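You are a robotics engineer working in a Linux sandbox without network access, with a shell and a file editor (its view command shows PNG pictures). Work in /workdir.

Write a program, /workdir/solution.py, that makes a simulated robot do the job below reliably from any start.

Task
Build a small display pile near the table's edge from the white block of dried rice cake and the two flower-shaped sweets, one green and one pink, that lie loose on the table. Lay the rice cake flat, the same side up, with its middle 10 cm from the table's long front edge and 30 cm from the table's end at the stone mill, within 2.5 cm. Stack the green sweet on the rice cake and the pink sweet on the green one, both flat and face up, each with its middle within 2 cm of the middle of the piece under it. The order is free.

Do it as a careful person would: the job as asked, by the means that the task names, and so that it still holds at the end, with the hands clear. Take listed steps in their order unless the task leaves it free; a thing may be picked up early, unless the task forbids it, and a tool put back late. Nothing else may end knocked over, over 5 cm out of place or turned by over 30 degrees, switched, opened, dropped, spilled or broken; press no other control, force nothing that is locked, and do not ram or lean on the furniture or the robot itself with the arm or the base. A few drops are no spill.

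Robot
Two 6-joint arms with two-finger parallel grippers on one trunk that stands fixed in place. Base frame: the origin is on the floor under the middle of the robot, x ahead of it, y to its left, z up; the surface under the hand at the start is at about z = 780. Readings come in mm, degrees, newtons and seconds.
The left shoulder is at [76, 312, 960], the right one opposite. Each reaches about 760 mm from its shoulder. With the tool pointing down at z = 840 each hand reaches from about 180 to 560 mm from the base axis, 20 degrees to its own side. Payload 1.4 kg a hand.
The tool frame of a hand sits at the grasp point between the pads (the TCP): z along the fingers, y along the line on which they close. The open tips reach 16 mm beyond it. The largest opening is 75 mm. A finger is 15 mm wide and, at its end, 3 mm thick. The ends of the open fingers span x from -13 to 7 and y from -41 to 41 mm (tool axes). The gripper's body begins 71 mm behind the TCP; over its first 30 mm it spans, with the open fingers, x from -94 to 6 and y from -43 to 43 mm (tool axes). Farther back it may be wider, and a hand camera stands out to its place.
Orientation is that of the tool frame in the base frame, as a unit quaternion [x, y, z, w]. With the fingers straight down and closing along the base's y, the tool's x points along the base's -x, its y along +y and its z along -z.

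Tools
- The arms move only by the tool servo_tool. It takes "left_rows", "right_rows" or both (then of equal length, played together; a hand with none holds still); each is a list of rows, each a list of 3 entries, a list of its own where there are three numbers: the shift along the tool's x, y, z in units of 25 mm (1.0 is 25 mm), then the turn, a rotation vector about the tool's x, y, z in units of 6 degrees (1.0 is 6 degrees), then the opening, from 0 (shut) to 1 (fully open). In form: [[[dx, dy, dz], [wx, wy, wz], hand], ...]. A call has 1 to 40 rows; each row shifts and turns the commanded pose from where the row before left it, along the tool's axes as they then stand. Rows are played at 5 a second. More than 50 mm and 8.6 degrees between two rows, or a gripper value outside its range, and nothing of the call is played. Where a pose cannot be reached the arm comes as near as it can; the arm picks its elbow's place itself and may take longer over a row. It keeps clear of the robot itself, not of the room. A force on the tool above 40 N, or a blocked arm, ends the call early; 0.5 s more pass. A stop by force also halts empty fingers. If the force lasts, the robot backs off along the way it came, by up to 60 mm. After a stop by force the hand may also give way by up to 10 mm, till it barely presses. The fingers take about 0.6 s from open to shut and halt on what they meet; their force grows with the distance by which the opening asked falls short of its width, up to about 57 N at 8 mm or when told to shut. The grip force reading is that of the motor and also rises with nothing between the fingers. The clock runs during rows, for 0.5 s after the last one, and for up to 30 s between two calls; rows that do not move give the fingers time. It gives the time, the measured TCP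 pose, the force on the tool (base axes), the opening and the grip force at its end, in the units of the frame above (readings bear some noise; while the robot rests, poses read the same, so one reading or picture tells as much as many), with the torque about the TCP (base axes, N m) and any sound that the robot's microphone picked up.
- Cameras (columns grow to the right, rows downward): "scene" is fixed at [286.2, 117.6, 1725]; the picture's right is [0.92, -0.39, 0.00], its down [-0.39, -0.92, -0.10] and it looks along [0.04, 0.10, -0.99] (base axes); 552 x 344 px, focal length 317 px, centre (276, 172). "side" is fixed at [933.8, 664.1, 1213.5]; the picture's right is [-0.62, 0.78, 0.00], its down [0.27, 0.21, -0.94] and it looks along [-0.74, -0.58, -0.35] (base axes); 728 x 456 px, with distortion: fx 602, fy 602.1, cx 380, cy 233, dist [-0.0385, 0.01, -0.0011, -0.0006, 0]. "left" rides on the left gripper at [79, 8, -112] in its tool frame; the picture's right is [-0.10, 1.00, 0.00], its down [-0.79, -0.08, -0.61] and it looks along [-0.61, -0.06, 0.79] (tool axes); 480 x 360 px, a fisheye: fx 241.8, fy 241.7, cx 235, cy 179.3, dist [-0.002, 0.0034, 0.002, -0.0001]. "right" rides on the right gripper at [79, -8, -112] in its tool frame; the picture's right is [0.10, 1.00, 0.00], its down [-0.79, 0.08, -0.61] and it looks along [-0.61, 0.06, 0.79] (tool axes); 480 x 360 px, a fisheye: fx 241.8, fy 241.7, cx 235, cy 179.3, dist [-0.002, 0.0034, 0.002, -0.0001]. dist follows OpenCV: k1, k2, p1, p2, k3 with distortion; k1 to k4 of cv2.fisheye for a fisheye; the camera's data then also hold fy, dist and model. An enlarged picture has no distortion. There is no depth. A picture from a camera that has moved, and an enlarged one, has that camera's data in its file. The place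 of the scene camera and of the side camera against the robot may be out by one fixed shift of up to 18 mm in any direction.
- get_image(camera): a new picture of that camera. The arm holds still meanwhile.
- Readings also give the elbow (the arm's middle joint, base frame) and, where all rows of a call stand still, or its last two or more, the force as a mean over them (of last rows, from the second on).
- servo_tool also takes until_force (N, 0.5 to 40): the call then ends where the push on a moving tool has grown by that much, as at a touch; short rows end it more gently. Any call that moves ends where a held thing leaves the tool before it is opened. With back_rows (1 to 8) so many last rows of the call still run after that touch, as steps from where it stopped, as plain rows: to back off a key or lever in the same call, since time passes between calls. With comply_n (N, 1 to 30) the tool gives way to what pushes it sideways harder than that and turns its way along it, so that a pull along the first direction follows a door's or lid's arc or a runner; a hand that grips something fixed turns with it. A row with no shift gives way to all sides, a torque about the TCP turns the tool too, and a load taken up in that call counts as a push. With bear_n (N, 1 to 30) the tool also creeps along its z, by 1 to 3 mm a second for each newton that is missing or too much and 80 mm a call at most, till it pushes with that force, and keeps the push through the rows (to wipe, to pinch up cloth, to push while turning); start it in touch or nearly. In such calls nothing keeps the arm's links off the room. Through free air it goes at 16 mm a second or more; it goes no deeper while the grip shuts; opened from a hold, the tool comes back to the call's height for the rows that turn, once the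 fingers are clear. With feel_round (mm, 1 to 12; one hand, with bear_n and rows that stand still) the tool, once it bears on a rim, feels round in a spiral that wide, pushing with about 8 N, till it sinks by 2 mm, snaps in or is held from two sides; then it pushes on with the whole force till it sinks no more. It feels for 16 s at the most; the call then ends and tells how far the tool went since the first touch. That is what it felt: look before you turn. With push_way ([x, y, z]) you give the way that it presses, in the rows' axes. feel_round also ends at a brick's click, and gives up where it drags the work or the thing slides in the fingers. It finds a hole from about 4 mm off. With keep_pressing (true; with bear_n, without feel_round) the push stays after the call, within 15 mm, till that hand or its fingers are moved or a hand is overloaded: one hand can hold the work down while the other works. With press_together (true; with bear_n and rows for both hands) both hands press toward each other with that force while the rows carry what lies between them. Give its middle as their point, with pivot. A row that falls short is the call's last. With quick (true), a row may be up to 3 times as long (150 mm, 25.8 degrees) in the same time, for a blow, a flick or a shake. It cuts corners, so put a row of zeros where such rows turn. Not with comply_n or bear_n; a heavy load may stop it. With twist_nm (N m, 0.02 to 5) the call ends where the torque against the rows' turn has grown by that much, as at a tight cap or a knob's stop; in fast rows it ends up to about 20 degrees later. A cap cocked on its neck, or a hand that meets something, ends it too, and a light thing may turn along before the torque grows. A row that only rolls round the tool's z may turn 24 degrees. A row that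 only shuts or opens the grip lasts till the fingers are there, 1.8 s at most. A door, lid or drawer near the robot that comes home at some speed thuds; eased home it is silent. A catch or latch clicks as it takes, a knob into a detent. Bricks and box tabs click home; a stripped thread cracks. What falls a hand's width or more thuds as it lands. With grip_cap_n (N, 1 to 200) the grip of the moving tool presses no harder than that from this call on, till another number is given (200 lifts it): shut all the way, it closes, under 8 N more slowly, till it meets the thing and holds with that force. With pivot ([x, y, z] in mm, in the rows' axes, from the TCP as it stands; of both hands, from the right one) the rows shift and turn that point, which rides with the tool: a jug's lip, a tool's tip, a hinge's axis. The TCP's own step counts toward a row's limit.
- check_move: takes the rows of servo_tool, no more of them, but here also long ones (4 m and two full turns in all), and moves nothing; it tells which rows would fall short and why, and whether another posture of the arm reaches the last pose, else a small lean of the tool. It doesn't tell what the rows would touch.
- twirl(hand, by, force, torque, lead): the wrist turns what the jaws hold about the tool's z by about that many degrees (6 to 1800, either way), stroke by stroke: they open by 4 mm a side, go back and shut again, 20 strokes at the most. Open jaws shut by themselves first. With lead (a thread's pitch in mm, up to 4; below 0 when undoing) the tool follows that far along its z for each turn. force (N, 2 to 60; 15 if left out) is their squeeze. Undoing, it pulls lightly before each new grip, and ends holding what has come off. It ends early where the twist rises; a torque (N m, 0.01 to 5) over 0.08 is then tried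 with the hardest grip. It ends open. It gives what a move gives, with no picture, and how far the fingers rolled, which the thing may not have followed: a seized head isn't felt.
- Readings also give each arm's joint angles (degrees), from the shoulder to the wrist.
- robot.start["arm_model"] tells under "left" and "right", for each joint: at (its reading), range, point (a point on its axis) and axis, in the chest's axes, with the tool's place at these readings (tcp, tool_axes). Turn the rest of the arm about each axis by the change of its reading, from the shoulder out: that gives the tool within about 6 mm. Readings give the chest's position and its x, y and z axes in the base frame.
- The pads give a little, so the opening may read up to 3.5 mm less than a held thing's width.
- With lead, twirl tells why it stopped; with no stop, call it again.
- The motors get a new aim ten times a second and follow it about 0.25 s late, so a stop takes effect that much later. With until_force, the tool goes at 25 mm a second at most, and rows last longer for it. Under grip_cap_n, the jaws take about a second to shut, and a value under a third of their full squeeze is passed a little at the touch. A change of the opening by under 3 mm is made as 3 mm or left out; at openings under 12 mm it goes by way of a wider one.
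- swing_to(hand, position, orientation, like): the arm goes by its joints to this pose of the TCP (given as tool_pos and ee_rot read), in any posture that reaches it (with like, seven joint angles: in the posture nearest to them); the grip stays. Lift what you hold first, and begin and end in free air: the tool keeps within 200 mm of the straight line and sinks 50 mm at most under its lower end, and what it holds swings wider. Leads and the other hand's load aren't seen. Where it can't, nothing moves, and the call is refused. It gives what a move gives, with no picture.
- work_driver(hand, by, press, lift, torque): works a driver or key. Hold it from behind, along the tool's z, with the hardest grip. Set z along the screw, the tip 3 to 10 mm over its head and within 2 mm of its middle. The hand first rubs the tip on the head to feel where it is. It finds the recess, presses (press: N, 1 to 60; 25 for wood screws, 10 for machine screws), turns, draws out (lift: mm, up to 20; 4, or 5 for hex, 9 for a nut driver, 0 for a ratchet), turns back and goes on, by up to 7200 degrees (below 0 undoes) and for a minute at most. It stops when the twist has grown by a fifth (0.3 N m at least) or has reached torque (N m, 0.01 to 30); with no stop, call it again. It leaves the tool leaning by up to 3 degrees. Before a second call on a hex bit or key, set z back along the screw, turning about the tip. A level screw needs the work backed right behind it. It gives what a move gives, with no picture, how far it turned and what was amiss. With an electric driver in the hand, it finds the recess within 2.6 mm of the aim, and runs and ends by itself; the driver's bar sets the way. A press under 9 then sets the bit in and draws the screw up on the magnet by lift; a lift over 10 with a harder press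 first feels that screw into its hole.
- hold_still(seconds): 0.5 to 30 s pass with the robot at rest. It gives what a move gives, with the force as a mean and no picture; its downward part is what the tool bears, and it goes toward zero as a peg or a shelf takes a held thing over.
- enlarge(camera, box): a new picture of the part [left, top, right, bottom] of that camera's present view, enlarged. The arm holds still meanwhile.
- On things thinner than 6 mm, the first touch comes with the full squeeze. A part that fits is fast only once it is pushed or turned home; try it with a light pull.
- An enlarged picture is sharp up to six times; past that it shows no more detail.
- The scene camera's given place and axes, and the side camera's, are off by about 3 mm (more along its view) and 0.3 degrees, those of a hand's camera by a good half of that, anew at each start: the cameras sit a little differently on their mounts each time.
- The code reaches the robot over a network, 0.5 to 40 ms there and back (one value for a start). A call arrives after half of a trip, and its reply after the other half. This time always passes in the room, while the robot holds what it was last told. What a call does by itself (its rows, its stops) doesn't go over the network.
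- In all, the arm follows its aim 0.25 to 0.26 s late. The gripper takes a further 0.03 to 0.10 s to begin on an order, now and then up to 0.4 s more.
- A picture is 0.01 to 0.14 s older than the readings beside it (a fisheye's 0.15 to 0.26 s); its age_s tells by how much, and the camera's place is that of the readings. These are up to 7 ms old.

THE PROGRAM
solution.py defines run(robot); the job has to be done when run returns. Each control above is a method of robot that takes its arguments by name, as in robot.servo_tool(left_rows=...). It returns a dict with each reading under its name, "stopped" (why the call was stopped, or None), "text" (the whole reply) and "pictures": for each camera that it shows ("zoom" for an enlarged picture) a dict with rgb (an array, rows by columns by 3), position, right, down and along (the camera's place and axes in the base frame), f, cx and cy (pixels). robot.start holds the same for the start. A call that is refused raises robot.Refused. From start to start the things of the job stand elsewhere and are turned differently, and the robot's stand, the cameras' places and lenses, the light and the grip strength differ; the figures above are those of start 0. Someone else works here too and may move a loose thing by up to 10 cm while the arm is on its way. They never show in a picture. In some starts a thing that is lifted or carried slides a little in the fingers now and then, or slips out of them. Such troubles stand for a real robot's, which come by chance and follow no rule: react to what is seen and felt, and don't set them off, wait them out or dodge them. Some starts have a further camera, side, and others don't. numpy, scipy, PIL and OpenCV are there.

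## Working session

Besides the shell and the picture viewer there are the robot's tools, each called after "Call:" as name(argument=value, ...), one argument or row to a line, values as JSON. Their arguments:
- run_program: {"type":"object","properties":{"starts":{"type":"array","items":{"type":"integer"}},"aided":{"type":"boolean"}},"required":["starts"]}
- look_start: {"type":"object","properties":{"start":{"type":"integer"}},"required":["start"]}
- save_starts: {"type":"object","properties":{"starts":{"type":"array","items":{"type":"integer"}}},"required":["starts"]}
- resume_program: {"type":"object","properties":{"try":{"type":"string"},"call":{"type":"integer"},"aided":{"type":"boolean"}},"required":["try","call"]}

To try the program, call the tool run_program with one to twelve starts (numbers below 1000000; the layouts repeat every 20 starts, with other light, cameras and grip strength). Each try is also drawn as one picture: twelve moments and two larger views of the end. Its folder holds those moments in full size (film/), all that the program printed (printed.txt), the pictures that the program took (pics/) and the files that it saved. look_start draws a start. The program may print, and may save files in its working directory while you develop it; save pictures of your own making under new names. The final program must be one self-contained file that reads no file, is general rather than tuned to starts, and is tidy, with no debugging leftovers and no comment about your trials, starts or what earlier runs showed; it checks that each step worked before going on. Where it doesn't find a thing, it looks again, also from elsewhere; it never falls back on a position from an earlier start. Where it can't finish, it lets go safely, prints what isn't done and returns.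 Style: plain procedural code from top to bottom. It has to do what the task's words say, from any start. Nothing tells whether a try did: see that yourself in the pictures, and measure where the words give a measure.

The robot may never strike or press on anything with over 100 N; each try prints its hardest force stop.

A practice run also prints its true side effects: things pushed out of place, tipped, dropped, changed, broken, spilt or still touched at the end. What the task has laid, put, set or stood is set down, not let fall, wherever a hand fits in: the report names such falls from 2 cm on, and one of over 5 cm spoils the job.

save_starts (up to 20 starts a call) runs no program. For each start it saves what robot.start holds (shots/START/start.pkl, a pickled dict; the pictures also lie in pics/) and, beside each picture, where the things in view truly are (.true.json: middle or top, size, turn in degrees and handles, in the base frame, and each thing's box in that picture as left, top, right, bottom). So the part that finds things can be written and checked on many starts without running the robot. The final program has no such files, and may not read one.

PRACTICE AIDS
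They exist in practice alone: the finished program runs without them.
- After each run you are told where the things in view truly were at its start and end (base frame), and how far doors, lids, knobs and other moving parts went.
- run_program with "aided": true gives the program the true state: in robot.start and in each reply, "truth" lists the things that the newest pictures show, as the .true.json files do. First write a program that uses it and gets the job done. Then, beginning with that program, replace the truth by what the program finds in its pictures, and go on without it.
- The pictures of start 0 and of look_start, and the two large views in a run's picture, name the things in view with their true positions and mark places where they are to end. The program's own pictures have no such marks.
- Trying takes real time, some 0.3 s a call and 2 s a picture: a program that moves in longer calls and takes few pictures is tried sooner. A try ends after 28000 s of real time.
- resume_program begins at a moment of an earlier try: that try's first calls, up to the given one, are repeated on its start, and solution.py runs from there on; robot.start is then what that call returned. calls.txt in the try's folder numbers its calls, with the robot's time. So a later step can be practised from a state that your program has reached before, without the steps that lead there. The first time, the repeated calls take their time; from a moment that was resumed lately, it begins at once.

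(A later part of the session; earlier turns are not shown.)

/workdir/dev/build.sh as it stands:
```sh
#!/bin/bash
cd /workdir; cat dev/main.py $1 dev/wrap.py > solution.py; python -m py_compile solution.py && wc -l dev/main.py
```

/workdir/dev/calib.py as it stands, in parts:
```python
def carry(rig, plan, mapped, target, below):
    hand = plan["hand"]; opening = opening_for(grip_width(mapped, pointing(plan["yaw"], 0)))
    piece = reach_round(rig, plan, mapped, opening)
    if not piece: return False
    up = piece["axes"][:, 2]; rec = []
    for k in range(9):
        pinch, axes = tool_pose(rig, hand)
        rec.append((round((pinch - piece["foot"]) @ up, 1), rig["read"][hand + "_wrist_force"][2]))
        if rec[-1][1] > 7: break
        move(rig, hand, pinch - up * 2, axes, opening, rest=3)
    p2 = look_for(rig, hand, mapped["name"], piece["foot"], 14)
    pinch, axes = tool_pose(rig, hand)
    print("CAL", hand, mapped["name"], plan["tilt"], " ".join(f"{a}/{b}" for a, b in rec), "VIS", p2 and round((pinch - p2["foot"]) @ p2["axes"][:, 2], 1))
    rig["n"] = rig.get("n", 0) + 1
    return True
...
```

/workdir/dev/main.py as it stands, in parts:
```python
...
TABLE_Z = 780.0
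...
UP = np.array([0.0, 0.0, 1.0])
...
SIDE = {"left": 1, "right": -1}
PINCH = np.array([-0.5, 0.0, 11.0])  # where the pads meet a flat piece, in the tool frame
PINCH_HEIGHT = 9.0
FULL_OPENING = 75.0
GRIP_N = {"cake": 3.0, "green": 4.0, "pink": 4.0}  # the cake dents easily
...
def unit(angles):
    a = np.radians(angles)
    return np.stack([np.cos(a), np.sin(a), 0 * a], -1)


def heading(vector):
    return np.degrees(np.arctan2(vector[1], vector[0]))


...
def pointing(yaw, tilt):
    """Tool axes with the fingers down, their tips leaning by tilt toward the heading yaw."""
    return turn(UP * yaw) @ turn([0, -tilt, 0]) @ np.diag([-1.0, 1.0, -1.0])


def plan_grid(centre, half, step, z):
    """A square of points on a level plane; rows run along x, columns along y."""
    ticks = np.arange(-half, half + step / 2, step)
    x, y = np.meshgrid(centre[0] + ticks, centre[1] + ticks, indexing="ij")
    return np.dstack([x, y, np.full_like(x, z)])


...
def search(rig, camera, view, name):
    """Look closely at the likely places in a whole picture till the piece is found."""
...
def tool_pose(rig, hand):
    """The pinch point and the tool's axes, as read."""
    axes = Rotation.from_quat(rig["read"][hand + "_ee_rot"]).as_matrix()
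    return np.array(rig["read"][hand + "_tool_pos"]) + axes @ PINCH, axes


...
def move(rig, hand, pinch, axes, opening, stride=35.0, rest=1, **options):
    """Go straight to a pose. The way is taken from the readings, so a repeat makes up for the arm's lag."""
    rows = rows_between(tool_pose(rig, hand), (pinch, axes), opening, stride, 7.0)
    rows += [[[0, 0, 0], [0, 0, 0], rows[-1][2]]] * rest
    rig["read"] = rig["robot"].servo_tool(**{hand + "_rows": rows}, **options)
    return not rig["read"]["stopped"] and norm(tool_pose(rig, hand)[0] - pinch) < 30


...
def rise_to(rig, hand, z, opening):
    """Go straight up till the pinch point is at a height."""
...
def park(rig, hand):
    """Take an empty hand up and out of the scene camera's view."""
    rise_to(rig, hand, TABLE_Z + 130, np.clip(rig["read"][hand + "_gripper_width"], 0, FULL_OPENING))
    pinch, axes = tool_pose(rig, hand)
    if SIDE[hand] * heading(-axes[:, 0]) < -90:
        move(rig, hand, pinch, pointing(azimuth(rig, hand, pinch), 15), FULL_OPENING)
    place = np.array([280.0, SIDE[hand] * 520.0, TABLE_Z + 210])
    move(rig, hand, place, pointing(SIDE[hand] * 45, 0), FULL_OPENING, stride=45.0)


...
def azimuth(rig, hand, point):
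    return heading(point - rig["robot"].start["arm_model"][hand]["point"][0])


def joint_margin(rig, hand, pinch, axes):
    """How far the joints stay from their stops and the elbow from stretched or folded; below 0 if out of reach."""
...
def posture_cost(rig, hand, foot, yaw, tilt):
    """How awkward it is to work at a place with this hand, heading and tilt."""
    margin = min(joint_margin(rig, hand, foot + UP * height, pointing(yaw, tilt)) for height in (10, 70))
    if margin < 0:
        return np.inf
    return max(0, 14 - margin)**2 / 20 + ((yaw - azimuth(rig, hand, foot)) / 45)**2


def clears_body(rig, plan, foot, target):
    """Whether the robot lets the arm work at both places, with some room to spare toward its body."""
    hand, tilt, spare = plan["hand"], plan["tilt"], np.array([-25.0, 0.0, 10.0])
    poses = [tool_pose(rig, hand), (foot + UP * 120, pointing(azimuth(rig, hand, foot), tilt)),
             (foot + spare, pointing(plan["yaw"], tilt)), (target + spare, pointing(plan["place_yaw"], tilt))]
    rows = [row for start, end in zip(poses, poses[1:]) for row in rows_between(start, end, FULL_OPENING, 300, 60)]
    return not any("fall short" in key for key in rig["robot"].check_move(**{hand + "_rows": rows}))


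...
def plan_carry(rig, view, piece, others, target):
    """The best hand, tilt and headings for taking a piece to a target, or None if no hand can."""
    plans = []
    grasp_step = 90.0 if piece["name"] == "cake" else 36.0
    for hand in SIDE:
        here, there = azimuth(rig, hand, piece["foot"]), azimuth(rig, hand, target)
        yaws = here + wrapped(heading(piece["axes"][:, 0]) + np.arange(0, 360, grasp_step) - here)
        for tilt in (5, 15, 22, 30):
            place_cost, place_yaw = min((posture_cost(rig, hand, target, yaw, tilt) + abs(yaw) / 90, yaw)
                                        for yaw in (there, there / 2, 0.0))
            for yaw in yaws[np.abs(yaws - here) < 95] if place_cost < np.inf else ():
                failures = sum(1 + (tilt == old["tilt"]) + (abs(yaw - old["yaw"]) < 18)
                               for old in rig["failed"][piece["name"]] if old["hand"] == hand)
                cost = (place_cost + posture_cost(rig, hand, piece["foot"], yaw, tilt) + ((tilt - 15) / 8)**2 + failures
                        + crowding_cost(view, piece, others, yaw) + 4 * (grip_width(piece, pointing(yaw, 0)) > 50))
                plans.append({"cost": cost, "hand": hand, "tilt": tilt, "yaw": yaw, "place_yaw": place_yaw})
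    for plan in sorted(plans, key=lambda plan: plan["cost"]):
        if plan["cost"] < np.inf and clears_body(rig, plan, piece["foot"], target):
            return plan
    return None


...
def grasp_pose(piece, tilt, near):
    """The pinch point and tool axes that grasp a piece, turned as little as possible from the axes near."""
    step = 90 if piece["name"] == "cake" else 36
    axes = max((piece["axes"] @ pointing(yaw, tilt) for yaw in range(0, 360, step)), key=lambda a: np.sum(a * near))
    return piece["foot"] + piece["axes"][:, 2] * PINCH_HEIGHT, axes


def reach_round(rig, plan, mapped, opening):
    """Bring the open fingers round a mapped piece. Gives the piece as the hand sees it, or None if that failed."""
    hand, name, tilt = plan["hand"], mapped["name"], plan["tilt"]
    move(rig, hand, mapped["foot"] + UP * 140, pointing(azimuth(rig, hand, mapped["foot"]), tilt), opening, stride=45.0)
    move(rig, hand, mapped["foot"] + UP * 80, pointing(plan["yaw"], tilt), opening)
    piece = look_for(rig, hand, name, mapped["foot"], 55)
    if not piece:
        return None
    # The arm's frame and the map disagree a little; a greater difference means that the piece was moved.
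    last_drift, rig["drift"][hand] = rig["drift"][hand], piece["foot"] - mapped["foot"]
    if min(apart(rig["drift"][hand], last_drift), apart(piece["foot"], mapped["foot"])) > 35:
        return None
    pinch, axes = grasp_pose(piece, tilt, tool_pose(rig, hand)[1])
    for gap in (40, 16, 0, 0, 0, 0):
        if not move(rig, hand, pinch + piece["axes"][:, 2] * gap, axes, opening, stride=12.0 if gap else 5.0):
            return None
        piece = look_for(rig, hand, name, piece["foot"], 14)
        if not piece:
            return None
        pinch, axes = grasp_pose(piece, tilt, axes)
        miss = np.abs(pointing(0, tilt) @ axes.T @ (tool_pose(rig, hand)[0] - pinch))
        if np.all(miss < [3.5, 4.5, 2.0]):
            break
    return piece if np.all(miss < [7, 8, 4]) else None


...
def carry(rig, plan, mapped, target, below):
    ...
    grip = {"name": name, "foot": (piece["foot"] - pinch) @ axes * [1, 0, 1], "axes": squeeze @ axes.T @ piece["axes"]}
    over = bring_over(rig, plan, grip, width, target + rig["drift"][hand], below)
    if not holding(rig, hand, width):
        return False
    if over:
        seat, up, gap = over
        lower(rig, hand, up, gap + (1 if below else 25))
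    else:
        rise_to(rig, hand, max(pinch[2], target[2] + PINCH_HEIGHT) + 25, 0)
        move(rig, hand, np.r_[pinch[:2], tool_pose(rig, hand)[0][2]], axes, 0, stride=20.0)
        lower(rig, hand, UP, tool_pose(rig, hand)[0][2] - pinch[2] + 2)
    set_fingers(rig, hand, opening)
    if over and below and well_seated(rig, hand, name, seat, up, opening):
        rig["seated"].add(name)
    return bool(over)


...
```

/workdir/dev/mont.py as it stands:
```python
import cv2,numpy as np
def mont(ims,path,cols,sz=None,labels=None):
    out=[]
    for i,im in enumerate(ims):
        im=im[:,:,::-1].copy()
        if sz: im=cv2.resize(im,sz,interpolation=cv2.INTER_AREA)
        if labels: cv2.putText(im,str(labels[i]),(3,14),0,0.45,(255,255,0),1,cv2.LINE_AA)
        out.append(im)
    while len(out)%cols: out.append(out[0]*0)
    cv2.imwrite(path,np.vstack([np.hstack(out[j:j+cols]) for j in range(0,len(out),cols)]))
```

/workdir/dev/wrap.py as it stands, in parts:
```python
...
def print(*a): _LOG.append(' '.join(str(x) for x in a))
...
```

```bash
cd /workdir && cat > dev/t7.py <<'E'
import sys;sys.path.insert(0,'/workdir/dev')
from mont import *
from main import *
import pickle,re
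np.set_printoptions(suppress=True,linewidth=200,precision=1)
D=[]
for s in (20,21,22,23,24,26,27,29):
    F=pickle.load(open(f'runs/005_start{s}/fits.pkl','rb'));L=open(f'runs/005_start{s}/dbg.txt').read().split('\n')
    st=pickle.load(open(f'shots/{s%20}/start.pkl','rb'))
    views={e['view']['n']:e for e in F};w={};n=0;pos={}
    for l in L:
        m=re.match(r'#(\d+)',l)
        if m:n=int(m.group(1))
        m=re.match(r'#\d+ t.* w([\d.]+) g',l)
        if m: cur=float(m.group(1))
        w[n]=cur
        if l.startswith('CAL'):
            p=l.split();hand=p[1];vis=float(p[-1])
            ns=[k for k in sorted(views) if k<=n]
            # views of this approach
            mine=[k for k in ns if views[k]['args'][2] in(14,55)]
            first=max(k for k in mine if views[k]['args'][2]==55);mine=[k for k in mine if k>=first]
            import json
            D.append(dict(s=s,hand=hand,name=p[2],tilt=int(p[3]),vis=vis,views=[(views[k],w[k]) for k in mine]))
pickle.dump(D,open('dev/cal.pkl','wb'))
ims=[];lab=[]
for d in D[::2]:
    for k in (0,1,2):
        ims.append(d['views'][k][0]['view']['rgb']);lab.append(f"{d['s']} {d['hand'][0]} {d['views'][k][1]}")
mont(ims,'pics/a.png',6,(260,260),lab)
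E
python dev/t7.py
```

```text
(no output)
```

View /workdir/pics/a.png

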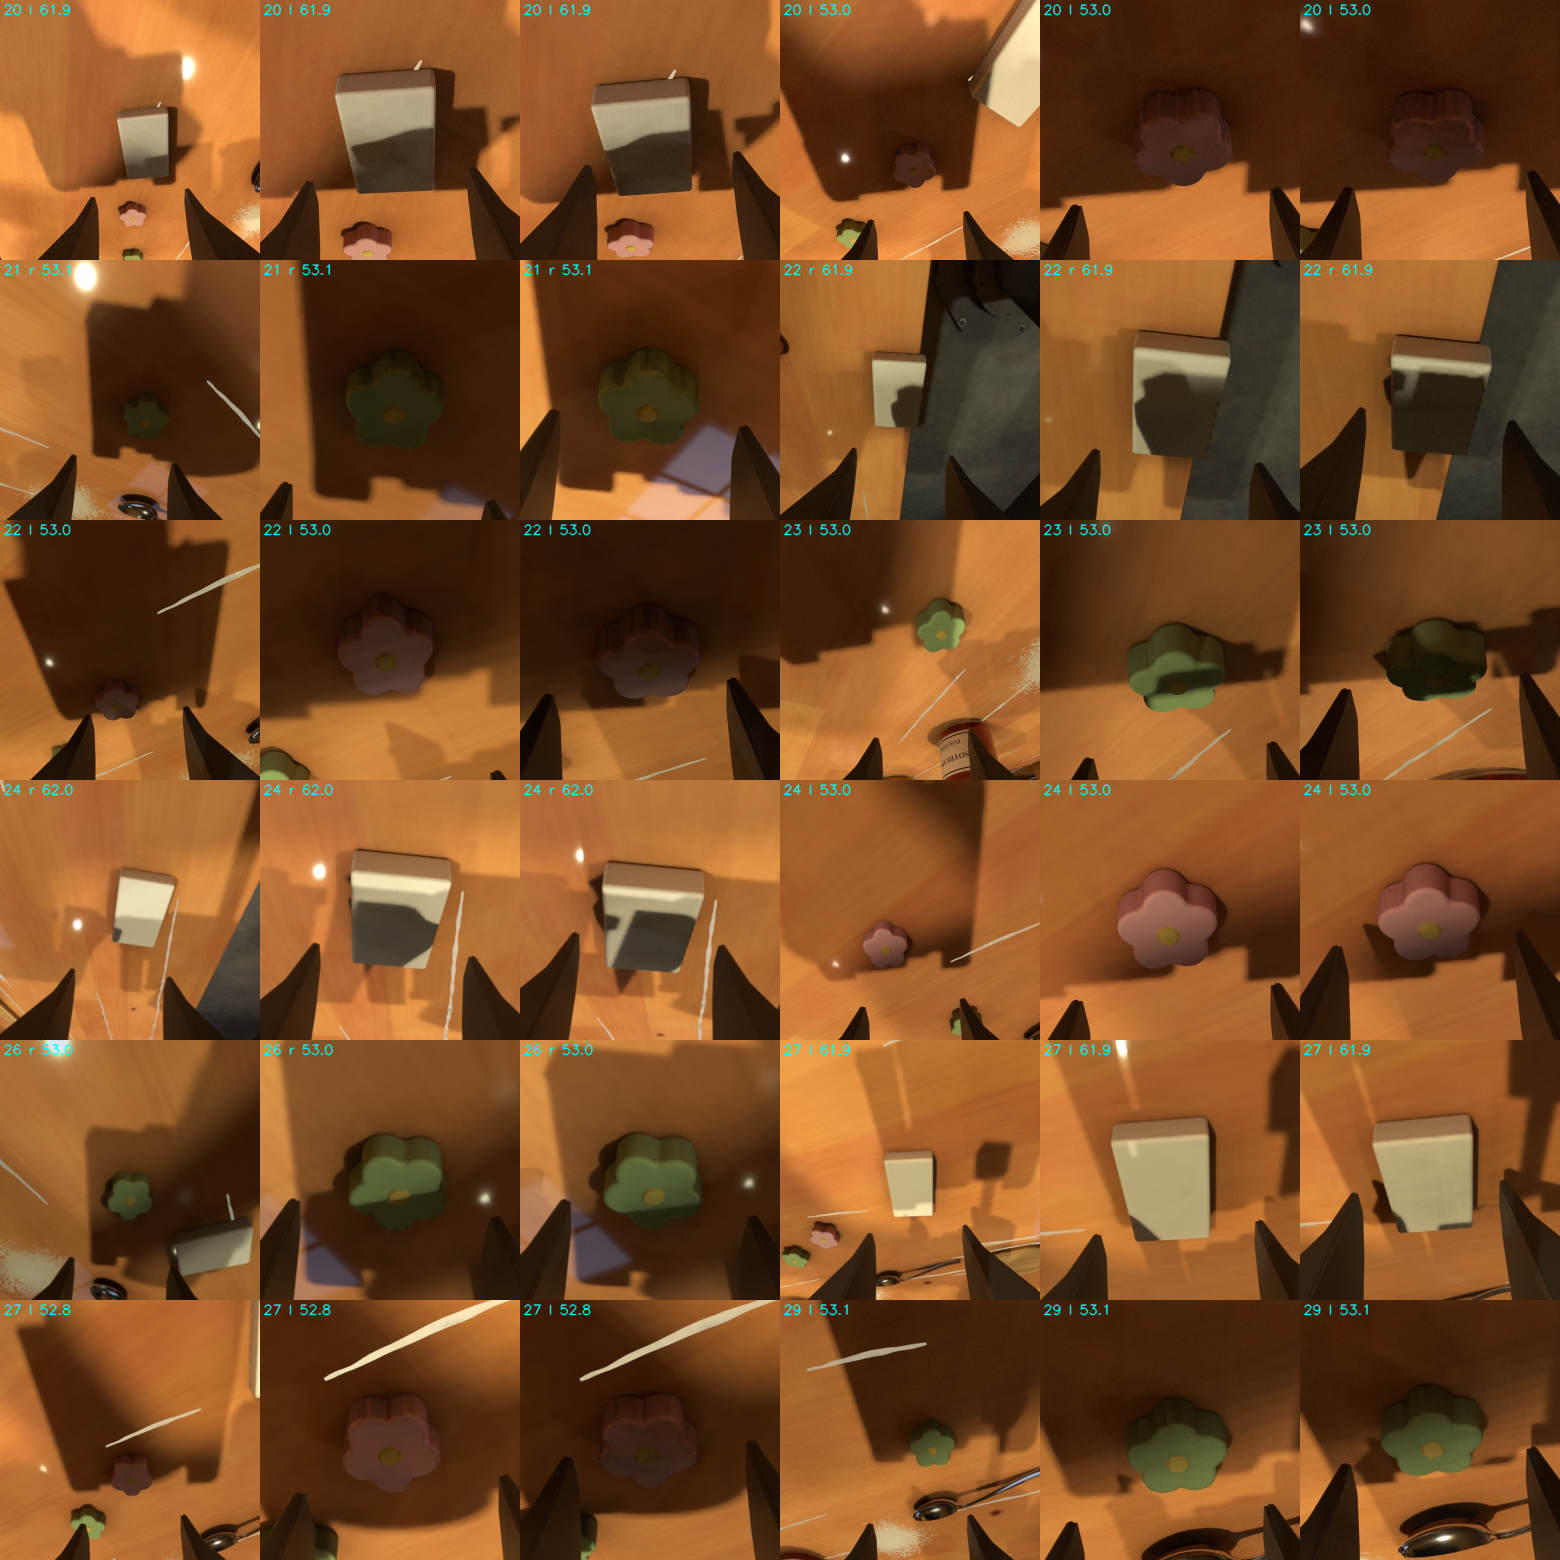

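```bash
cd /workdir && python - <<'E'
s=open('dev/main.py').read()
def rep(a,b,n=1):
    global s
    assert s.count(a)==n,(a,s.count(a))
    s=s.replace(a,b)
rep('PINCH_HEIGHT = 9.0\n','TIP = np.array([7.0, 0.0, 16.0])  # the lowest corner of a leaning finger\nTIP_GAP = 2.7  # between that corner and what a piece lies on\n')
rep('''    return piece["foot"] + piece["axes"][:, 2] * PINCH_HEIGHT, axes
''','''    up = piece["axes"][:, 2]
    return piece["foot"] + up * (TIP_GAP - up @ axes @ (TIP - PINCH)), axes
''')
rep('''def plan_grid(''','''def drawn_back(point, axes, height):
    """The pose that lies back along the fingers from a point, at a height above it."""
    return point + axes[:, 2] * height / axes[2, 2], axes


def plan_grid(''')
rep('''    move(rig, hand, mapped["foot"] + UP * 140, pointing(azimuth(rig, hand, mapped["foot"]), tilt), opening, stride=45.0)
    move(rig, hand, mapped["foot"] + UP * 80, pointing(plan["yaw"], tilt), opening)
''','''    for pinch, axes in way_in(rig, plan, mapped["foot"]):
        move(rig, hand, pinch, axes, opening, stride=40.0)
''')
rep('''        if not move(rig, hand, pinch + piece["axes"][:, 2] * gap, axes, opening, stride=12.0 if gap else 5.0):
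''','''        aim = drawn_back(pinch + piece["axes"][:, 2] * min(gap, 16), axes, max(gap - 16, 0))
        if not move(rig, hand, *aim, opening, stride=12.0 if gap else 5.0):
''')
rep('[3.5, 4.5, 2.0]','[3.5, 4.5, 1.7]')
rep('''    hand, tilt, spare = plan["hand"], plan["tilt"], np.array([-25.0, 0.0, 10.0])
    poses = [tool_pose(rig, hand), (foot + UP * 120, pointing(azimuth(rig, hand, foot), tilt)),
             (foot + spare, pointing(plan["yaw"], tilt)), (target + spare, pointing(plan["place_yaw"], tilt))]
''','''    hand, tilt, spare = plan["hand"], plan["tilt"], np.array([-22.0, 0.0, 10.0])
    poses = [tool_pose(rig, hand), *way_in(rig, plan, foot),
             (foot + spare, pointing(plan["yaw"], tilt)), (target + spare, pointing(plan["place_yaw"], tilt))]
''')
rep('''def clears_body(''','''def way_in(rig, plan, foot):
    """The two poses by which a hand comes to look at a piece."""
    return [drawn_back(foot, pointing(azimuth(rig, plan["hand"], foot), plan["tilt"]), 135),
            drawn_back(foot, pointing(plan["yaw"], plan["tilt"]), 80)]


def clears_body(''')
rep('''    margin = min(joint_margin(rig, hand, foot + UP * height, pointing(yaw, tilt)) for height in (10, 70))
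    if margin < 0:
        return np.inf
    return max(0, 14 - margin)**2 / 20 + ((yaw - azimuth(rig, hand, foot)) / 45)**2
''','''    outward = azimuth(rig, hand, foot)
    margin = min(joint_margin(rig, hand, foot + spare, pointing(yaw, tilt)) for spare in (UP * 10, UP * 45 + unit(outward) * 18))
    return np.inf if margin < 0 else max(0, 14 - margin)**2 / 20 + ((yaw - outward) / 45)**2
''')
rep('(5, 15, 22, 30)','(5, 15, 22, 30, 38, 45)')
rep('''    rise_to(rig, hand, TABLE_Z + 130, np.clip(rig["read"][hand + "_gripper_width"], 0, FULL_OPENING))
    pinch, axes = tool_pose(rig, hand)
    if SIDE[hand] * heading(-axes[:, 0]) < -90:
        move(rig, hand, pinch, pointing(azimuth(rig, hand, pinch), 15), FULL_OPENING)
''','''    opening = np.clip(rig["read"][hand + "_gripper_width"], 0, FULL_OPENING)
    rise_to(rig, hand, TABLE_Z + 65, opening)
    pinch, axes = tool_pose(rig, hand)
    if pinch[2] < TABLE_Z + 130:
        outward = azimuth(rig, hand, pinch)
        move(rig, hand, *drawn_back(pinch, pointing(outward, np.degrees(np.arccos(-axes[2, 2]))), 85), opening)
''')
rep('max(pinch[2], target[2] + PINCH_HEIGHT) + 25','max(pinch[2] + 25, target[2] + 35)')
open('dev/main.py','w').write(s)
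E
dev/build.sh
cat > dev/score.py <<'E'
import sys,re,glob,numpy as np
for d in sorted(glob.glob(f'/workdir/runs/{sys.argv[1]}_start*'),key=lambda d:int(d.split('start')[1])):
    t=open(d+'/dbg.txt').read()
    L=t.split('\n')
    steps=[]
    for l in L:
        if '> next_step' in l: steps.append(l.split('next_step ')[1][:60].split(',')[0].strip('[')+('*' if 'None, None' in l and '[' not in l.split('next_step [')[-1] else ''))
        if '> plan_carry {' in l:
            m=re.search(r"cost': ([\d.]+), 'hand': '(\w).*'tilt': (\d+)",l);steps[-1]+=f':{m.group(2)}{m.group(3)}'
        if '> reach_round None' in l: steps[-1]+='!R'
        if '> bring_over None' in l: steps[-1]+='!B'
        if '> well_seated False' in l: steps[-1]+='!S'
        if '> carry False' in l: steps[-1]+='!'
        if 'end_by_hand' in l: steps.append('EBH')
    flags=set(re.findall(r"heard: \w+|short by|Traceback",t))|set(m[:50] for m in re.findall(r"j\[[^\]]*\] ([a-z][^\[\n]*)",t))
    print(d.split('start')[1],' '.join(steps),flags or '')
E
```

```text
758 dev/main.py
```

Call:
run_program(
  starts=[0,2,3,5,8,10,12,14],
  aided=true,
)

```text
start 0: the program ran to its end; ended at 232 s after 207 calls; force stops 0; side effects: none; picture: runs/006_start0/film.png
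truly, at the start (base frame, mm): dried rice cake middle [491.0, 127.0, 787.0], turned 112.0 degrees; table front strip top [460.0, 380.0, 780.0], turned -90.0 degrees; pressed sugar sweet middle [529.0, -61.0, 786.0], turned 80.0 degrees; pressed sugar sweet middle [505.0, 36.0, 786.0], turned 40.0 degrees; wooden paddle middle [625.0, 382.0, 784.0], turned -86.0 degrees; tin lid middle [680.0, -70.0, 859.0], turned -98.0 degrees; tin lid middle [705.0, 460.0, 859.0], turned -98.0 degrees; soybean tin middle [680.0, -70.0, 822.0], turned -98.0 degrees; matcha tin middle [705.0, 460.0, 822.0], turned -98.0 degrees; tin lid middle [680.0, -280.0, 859.0], turned -98.0 degrees; soybean flour tin middle [680.0, -280.0, 822.0], turned -98.0 degrees
truly, at the end (base frame, mm): dried rice cake middle [428.0, -68.0, 787.0], turned -164.0 degrees; table front strip top [460.0, 380.0, 780.0], turned -90.0 degrees; pressed sugar sweet middle [431.0, -64.0, 801.0], turned 51.0 degrees; pressed sugar sweet middle [433.0, -69.0, 814.0], turned 32.0 degrees; wooden paddle middle [625.0, 382.0, 784.0], turned -86.0 degrees; tin lid middle [705.0, 460.0, 859.0], turned -98.0 degrees
truly, parts that move: kitchen timer dial turns from 0 (shut) to 355 (open) degrees: 0 at the start, 0 to 0 on the way, 0 at the end; induction plate heat dial turns from 210 (shut) to 0 (open) degrees: 210 at the start, 210 to 210 on the way, 210 at the end
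354 lines; The pile is built.

start 2: the program ran to its end; ended at 192 s after 160 calls; force stops 0; side effects: none; picture: runs/006_start2/film.png
truly, at the start (base frame, mm): dried rice cake middle [336.0, 22.0, 787.0], turned 90.0 degrees; table front strip top [460.0, 330.0, 780.0], turned -90.0 degrees; pressed sugar sweet middle [555.0, -95.0, 786.0], turned -13.0 degrees; pressed sugar sweet middle [437.0, -12.0, 786.0], turned 162.0 degrees; teaspoon middle [615.0, 130.0, 787.0], turned -84.0 degrees; tin lid middle [680.0, -120.0, 859.0], turned -98.0 degrees; wooden paddle middle [625.0, 332.0, 784.0], turned -86.0 degrees; soybean tin middle [680.0, -120.0, 822.0], turned -98.0 degrees; kitchen timer dial middle [710.0, 240.0, 828.0], turned to 0.0 degrees (shut 0.0, open 355.0); tin lid middle [680.0, -330.0, 859.0], turned -98.0 degrees
truly, at the end (base frame, mm): dried rice cake middle [418.0, -125.0, 787.0], turned 13.0 degrees; table front strip top [460.0, 330.0, 780.0], turned -90.0 degrees; pressed sugar sweet middle [418.0, -126.0, 801.0], turned -23.0 degrees; pressed sugar sweet middle [420.0, -125.0, 814.0], turned 122.0 degrees; kitchen scale tare button middle [682.0, 510.0, 799.0], slid to -0.0 (shut 0.0, open 2.0)
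truly, parts that move: kitchen timer dial turns from 0 (shut) to 355 (open) degrees: 0 at the start, 0 to 0 on the way, 0 at the end; kitchen scale tare button slides from 0 (shut) to 2 (open) mm: -0 at the start, -0 to -0 on the way, -0 at the end
274 lines; The pile is built.

start 3: the program ran to its end; ended at 141 s after 116 calls; force stops 0; side effects: none; picture: runs/006_start3/film.png
truly, at the start (base frame, mm): dried rice cake middle [521.0, 207.0, 787.0], turned -140.0 degrees; table front strip top [460.0, 380.0, 780.0], turned -90.0 degrees; pressed sugar sweet middle [552.0, 53.0, 786.0], turned -15.0 degrees; pressed sugar sweet middle [340.0, 149.0, 786.0], turned -179.0 degrees; teaspoon middle [615.0, 180.0, 787.0], turned -84.0 degrees; wooden paddle middle [625.0, 382.0, 784.0], turned -86.0 degrees; tin lid middle [680.0, -70.0, 859.0], turned -98.0 degrees; soybean tin middle [680.0, -70.0, 822.0], turned -98.0 degrees; kitchen timer dial middle [710.0, 290.0, 828.0], turned to 0.0 degrees (shut 0.0, open 355.0)
truly, at the end (base frame, mm): dried rice cake middle [412.0, -74.0, 787.0], turned 134.0 degrees; table front strip top [460.0, 380.0, 780.0], turned -90.0 degrees; pressed sugar sweet middle [415.0, -76.0, 801.0], turned -11.0 degrees; pressed sugar sweet middle [411.0, -76.0, 814.0], turned 133.0 degrees; wooden paddle middle [625.0, 382.0, 784.0], turned -86.0 degrees
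truly, parts that move: kitchen timer dial turns from 0 (shut) to 355 (open) degrees: 0 at the start, 0 to 0 on the way, 0 at the end; induction plate heat dial turns from 210 (shut) to 0 (open) degrees: 210 at the start, 210 to 210 on the way, 210 at the end
197 lines; The pile is built.

start 5: the program ran to its end; ended at 240 s after 207 calls; force stops 0; side effects: none; picture: runs/006_start5/film.png
truly, at the start (base frame, mm): dried rice cake middle [317.0, 81.0, 787.0], turned -128.0 degrees; table front strip top [360.0, 280.0, 780.0], turned -90.0 degrees; pressed sugar sweet middle [418.0, 31.0, 786.0], turned -58.0 degrees; pressed sugar sweet middle [387.0, -108.0, 786.0], turned 152.0 degrees; teaspoon middle [515.0, 80.0, 787.0], turned -84.0 degrees; tin lid middle [580.0, -170.0, 859.0], turned -98.0 degrees; wooden paddle middle [525.0, 282.0, 784.0], turned -86.0 degrees; kitchen timer dial middle [610.0, 190.0, 828.0], turned to 0.0 degrees (shut 0.0, open 355.0); soybean tin middle [580.0, -170.0, 822.0], turned -98.0 degrees; kitchen timer middle [610.0, 190.0, 797.0], turned -90.0 degrees; tin lid middle [580.0, -380.0, 859.0], turned -98.0 degrees; induction plate heat dial middle [689.0, 40.0, 817.0], turned to 210.0 degrees (shut 210.0, open 0.0); soybean flour tin middle [580.0, -380.0, 822.0], turned -98.0 degrees; tin lid middle [605.0, 360.0, 859.0], turned -98.0 degrees; matcha tin middle [605.0, 360.0, 822.0], turned -98.0 degrees
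truly, at the end (base frame, mm): dried rice cake middle [318.0, -159.0, 787.0], turned -167.0 degrees; table front strip top [360.0, 280.0, 780.0], turned -90.0 degrees; pressed sugar sweet middle [322.0, -159.0, 801.0], turned -94.0 degrees; pressed sugar sweet middle [323.0, -156.0, 814.0], turned 122.0 degrees; tin lid middle [580.0, -380.0, 859.0], turned -98.0 degrees; kitchen scale tare button middle [582.0, 460.0, 799.0], slid to -0.0 (shut 0.0, open 2.0); soybean flour tin middle [580.0, -380.0, 822.0], turned -98.0 degrees; tin lid middle [605.0, 360.0, 859.0], turned -98.0 degrees; matcha tin middle [605.0, 360.0, 822.0], turned -98.0 degrees; wooden paddle middle [525.0, 282.0, 784.0], turned -86.0 degrees; kitchen scale middle [665.0, 520.0, 789.0], turned -87.0 degrees
truly, parts that move: kitchen timer dial turns from 0 (shut) to 355 (open) degrees: 0 at the start, 0 to 0 on the way, 0 at the end; induction plate heat dial turns from 210 (shut) to 0 (open) degrees: 210 at the start, 210 to 210 on the way, 210 at the end; kitchen scale tare button slides from 0 (shut) to 2 (open) mm: -0 at the start, -0 to -0 on the way, -0 at the end
351 lines; The pile is built.

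start 8: the program ran to its end; ended at 172 s after 150 calls; force stops 0; side effects: none; picture: runs/006_start8/film.png
truly, at the start (base frame, mm): dried rice cake middle [293.0, 203.0, 787.0], turned -71.0 degrees; table front strip top [360.0, 380.0, 780.0], turned -90.0 degrees; pressed sugar sweet middle [427.0, 69.0, 786.0], turned 169.0 degrees; pressed sugar sweet middle [279.0, 2.0, 786.0], turned -119.0 degrees; teaspoon middle [515.0, 180.0, 787.0], turned -84.0 degrees; wooden paddle middle [525.0, 382.0, 784.0], turned -86.0 degrees; kitchen timer dial middle [610.0, 290.0, 828.0], turned to 0.0 degrees (shut 0.0, open 355.0); kitchen timer middle [610.0, 290.0, 797.0], turned -90.0 degrees; tin lid middle [605.0, 460.0, 859.0], turned -98.0 degrees; tin lid middle [580.0, -70.0, 859.0], turned -98.0 degrees; matcha tin middle [605.0, 460.0, 822.0], turned -98.0 degrees; soybean tin middle [580.0, -70.0, 822.0], turned -98.0 degrees; induction plate heat dial middle [689.0, 140.0, 817.0], turned to 210.0 degrees (shut 210.0, open 0.0); tin lid middle [580.0, -280.0, 859.0], turned -98.0 degrees; kitchen scale tare button middle [582.0, 560.0, 799.0], slid to -0.0 (shut 0.0, open 2.0); soybean flour tin middle [580.0, -280.0, 822.0], turned -98.0 degrees
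truly, at the end (base frame, mm): dried rice cake middle [318.0, -64.0, 787.0], turned -157.0 degrees; table front strip top [360.0, 380.0, 780.0], turned -90.0 degrees; pressed sugar sweet middle [319.0, -63.0, 801.0], turned 160.0 degrees; pressed sugar sweet middle [322.0, -61.0, 814.0], turned -157.0 degrees; tin lid middle [605.0, 460.0, 859.0], turned -98.0 degrees; kitchen scale tare button middle [582.0, 560.0, 799.0], slid to -0.0 (shut 0.0, open 2.0); wooden paddle middle [525.0, 382.0, 784.0], turned -86.0 degrees; matcha tin middle [605.0, 460.0, 822.0], turned -98.0 degrees; tin lid middle [580.0, -280.0, 859.0], turned -98.0 degrees; soybean flour tin middle [580.0, -280.0, 822.0], turned -98.0 degrees
truly, parts that move: kitchen timer dial turns from 0 (shut) to 355 (open) degrees: 0 at the start, 0 to 0 on the way, 0 at the end; induction plate heat dial turns from 210 (shut) to 0 (open) degrees: 210 at the start, 210 to 210 on the way, 210 at the end; kitchen scale tare button slides from 0 (shut) to 2 (open) mm: -0 at the start, -0 to -0 on the way, -0 at the end
251 lines; The pile is built.

start 10: the program ran to its end; ended at 868 s after 746 calls; force stops 0; side effects: none; picture: runs/006_start10/film.png
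truly, at the start (base frame, mm): dried rice cake middle [260.0, 99.0, 787.0], turned -34.0 degrees; table front strip top [360.0, 330.0, 780.0], turned -90.0 degrees; pressed sugar sweet middle [375.0, -5.0, 786.0], turned 86.0 degrees; pressed sugar sweet middle [248.0, 20.0, 786.0], turned 172.0 degrees; teaspoon middle [515.0, 130.0, 787.0], turned -84.0 degrees; tin lid middle [580.0, -120.0, 859.0], turned -98.0 degrees; wooden paddle middle [525.0, 332.0, 784.0], turned -86.0 degrees; kitchen timer dial middle [610.0, 240.0, 828.0], turned to 0.0 degrees (shut 0.0, open 355.0); tin lid middle [580.0, -330.0, 859.0], turned -98.0 degrees; soybean tin middle [580.0, -120.0, 822.0], turned -98.0 degrees; kitchen timer middle [610.0, 240.0, 797.0], turned -90.0 degrees; soybean flour tin middle [580.0, -330.0, 822.0], turned -98.0 degrees; tin lid middle [605.0, 410.0, 859.0], turned -98.0 degrees; induction plate heat dial middle [689.0, 90.0, 817.0], turned to 210.0 degrees (shut 210.0, open 0.0); matcha tin middle [605.0, 410.0, 822.0], turned -98.0 degrees; small dish middle [708.0, -230.0, 792.0], turned -90.0 degrees
truly, at the end (base frame, mm): dried rice cake middle [319.0, -114.0, 787.0], turned -58.0 degrees; table front strip top [360.0, 330.0, 780.0], turned -90.0 degrees; pressed sugar sweet middle [322.0, -114.0, 801.0], turned 26.0 degrees; pressed sugar sweet middle [319.0, -115.0, 814.0], turned -166.0 degrees; kitchen scale tare button middle [582.0, 510.0, 799.0], slid to -0.0 (shut 0.0, open 2.0); tin lid middle [605.0, 410.0, 859.0], turned -98.0 degrees; tin lid middle [580.0, -330.0, 859.0], turned -98.0 degrees; wooden paddle middle [525.0, 332.0, 784.0], turned -86.0 degrees; matcha tin middle [605.0, 410.0, 822.0], turned -98.0 degrees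; soybean flour tin middle [580.0, -330.0, 822.0], turned -98.0 degrees; kitchen scale middle [665.0, 570.0, 789.0], turned -87.0 degrees
truly, parts that move: kitchen timer dial turns from 0 (shut) to 355 (open) degrees: 0 at the start, 0 to 0 on the way, 0 at the end; induction plate heat dial turns from 210 (shut) to 0 (open) degrees: 210 at the start, 210 to 210 on the way, 210 at the end; kitchen scale tare button slides from 0 (shut) to 2 (open) mm: -0 at the start, -0 to -0 on the way, -0 at the end
1255 lines; The pile is built.

start 12: the program ran to its end; ended at 191 s after 159 calls; force stops 0; side effects: none; picture: runs/006_start12/film.png
truly, at the start (base frame, mm): dried rice cake middle [419.0, 202.0, 787.0], turned -102.0 degrees; table front strip top [410.0, 330.0, 780.0], turned -90.0 degrees; pressed sugar sweet middle [533.0, 2.0, 786.0], turned 68.0 degrees; pressed sugar sweet middle [386.0, 6.0, 786.0], turned -39.0 degrees; teaspoon middle [565.0, 130.0, 787.0], turned -84.0 degrees; wooden paddle middle [575.0, 332.0, 784.0], turned -86.0 degrees; tin lid middle [630.0, -120.0, 859.0], turned -98.0 degrees; soybean tin middle [630.0, -120.0, 822.0], turned -98.0 degrees; kitchen timer dial middle [660.0, 240.0, 828.0], turned to 0.0 degrees (shut 0.0, open 355.0); tin lid middle [630.0, -330.0, 859.0], turned -98.0 degrees; kitchen timer middle [660.0, 240.0, 797.0], turned -90.0 degrees; soybean flour tin middle [630.0, -330.0, 822.0], turned -98.0 degrees; tin lid middle [655.0, 410.0, 859.0], turned -98.0 degrees; matcha tin middle [655.0, 410.0, 822.0], turned -98.0 degrees; induction plate heat dial middle [739.0, 90.0, 817.0], turned to 210.0 degrees (shut 210.0, open 0.0); kitchen scale tare button middle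 [632.0, 510.0, 799.0], slid to -0.0 (shut 0.0, open 2.0)
truly, at the end (base frame, mm): dried rice cake middle [374.0, -122.0, 787.0], turned -53.0 degrees; table front strip top [410.0, 330.0, 780.0], turned -90.0 degrees; pressed sugar sweet middle [381.0, -116.0, 801.0], turned 53.0 degrees; pressed sugar sweet middle [382.0, -118.0, 814.0], turned -57.0 degrees; kitchen scale tare button middle [632.0, 510.0, 799.0], slid to -0.0 (shut 0.0, open 2.0); wooden paddle middle [575.0, 332.0, 784.0], turned -86.0 degrees; tin lid middle [630.0, -330.0, 859.0], turned -98.0 degrees; soybean flour tin middle [630.0, -330.0, 822.0], turned -98.0 degrees
truly, parts that move: kitchen timer dial turns from 0 (shut) to 355 (open) degrees: 0 at the start, 0 to 0 on the way, 0 at the end; induction plate heat dial turns from 210 (shut) to 0 (open) degrees: 210 at the start, 210 to 210 on the way, 210 at the end; kitchen scale tare button slides from 0 (shut) to 2 (open) mm: -0 at the start, -0 to -0 on the way, -0 at the end
270 lines; The pile is built.

start 14: the program ran to its end; ended at 160 s after 135 calls; force stops 0; side effects: none; picture: runs/006_start14/film.png
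truly, at the start (base frame, mm): dried rice cake middle [316.0, 127.0, 787.0], turned 131.0 degrees; table front strip top [410.0, 280.0, 780.0], turned -90.0 degrees; pressed sugar sweet middle [510.0, -32.0, 786.0], turned 97.0 degrees; pressed sugar sweet middle [361.0, 27.0, 786.0], turned 79.0 degrees; tin lid middle [630.0, -170.0, 859.0], turned -98.0 degrees; soybean tin middle [630.0, -170.0, 822.0], turned -98.0 degrees; teaspoon middle [565.0, 80.0, 787.0], turned -84.0 degrees; wooden paddle middle [575.0, 282.0, 784.0], turned -86.0 degrees; tin lid middle [630.0, -380.0, 859.0], turned -98.0 degrees; kitchen timer dial middle [660.0, 190.0, 828.0], turned to 0.0 degrees (shut 0.0, open 355.0)
truly, at the end (base frame, mm): dried rice cake middle [371.0, -177.0, 787.0], turned 102.0 degrees; table front strip top [410.0, 280.0, 780.0], turned -90.0 degrees; pressed sugar sweet middle [374.0, -175.0, 801.0], turned 84.0 degrees; pressed sugar sweet middle [373.0, -175.0, 814.0], turned 47.0 degrees; tin lid middle [630.0, -380.0, 859.0], turned -98.0 degrees; kitchen scale tare button middle [632.0, 460.0, 799.0], slid to -0.0 (shut 0.0, open 2.0); soybean flour tin middle [630.0, -380.0, 822.0], turned -98.0 degrees; tin lid middle [655.0, 360.0, 859.0], turned -98.0 degrees; wooden paddle middle [575.0, 282.0, 784.0], turned -86.0 degrees
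truly, parts that move: kitchen timer dial turns from 0 (shut) to 355 (open) degrees: 0 at the start, 0 to 0 on the way, 0 at the end; kitchen scale tare button slides from 0 (shut) to 2 (open) mm: -0 at the start, -0 to -0 on the way, -0 at the end; induction plate heat dial turns from 210 (shut) to 0 (open) degrees: 210 at the start, 210 to 210 on the way, 210 at the end
230 lines; The pile is built.
```

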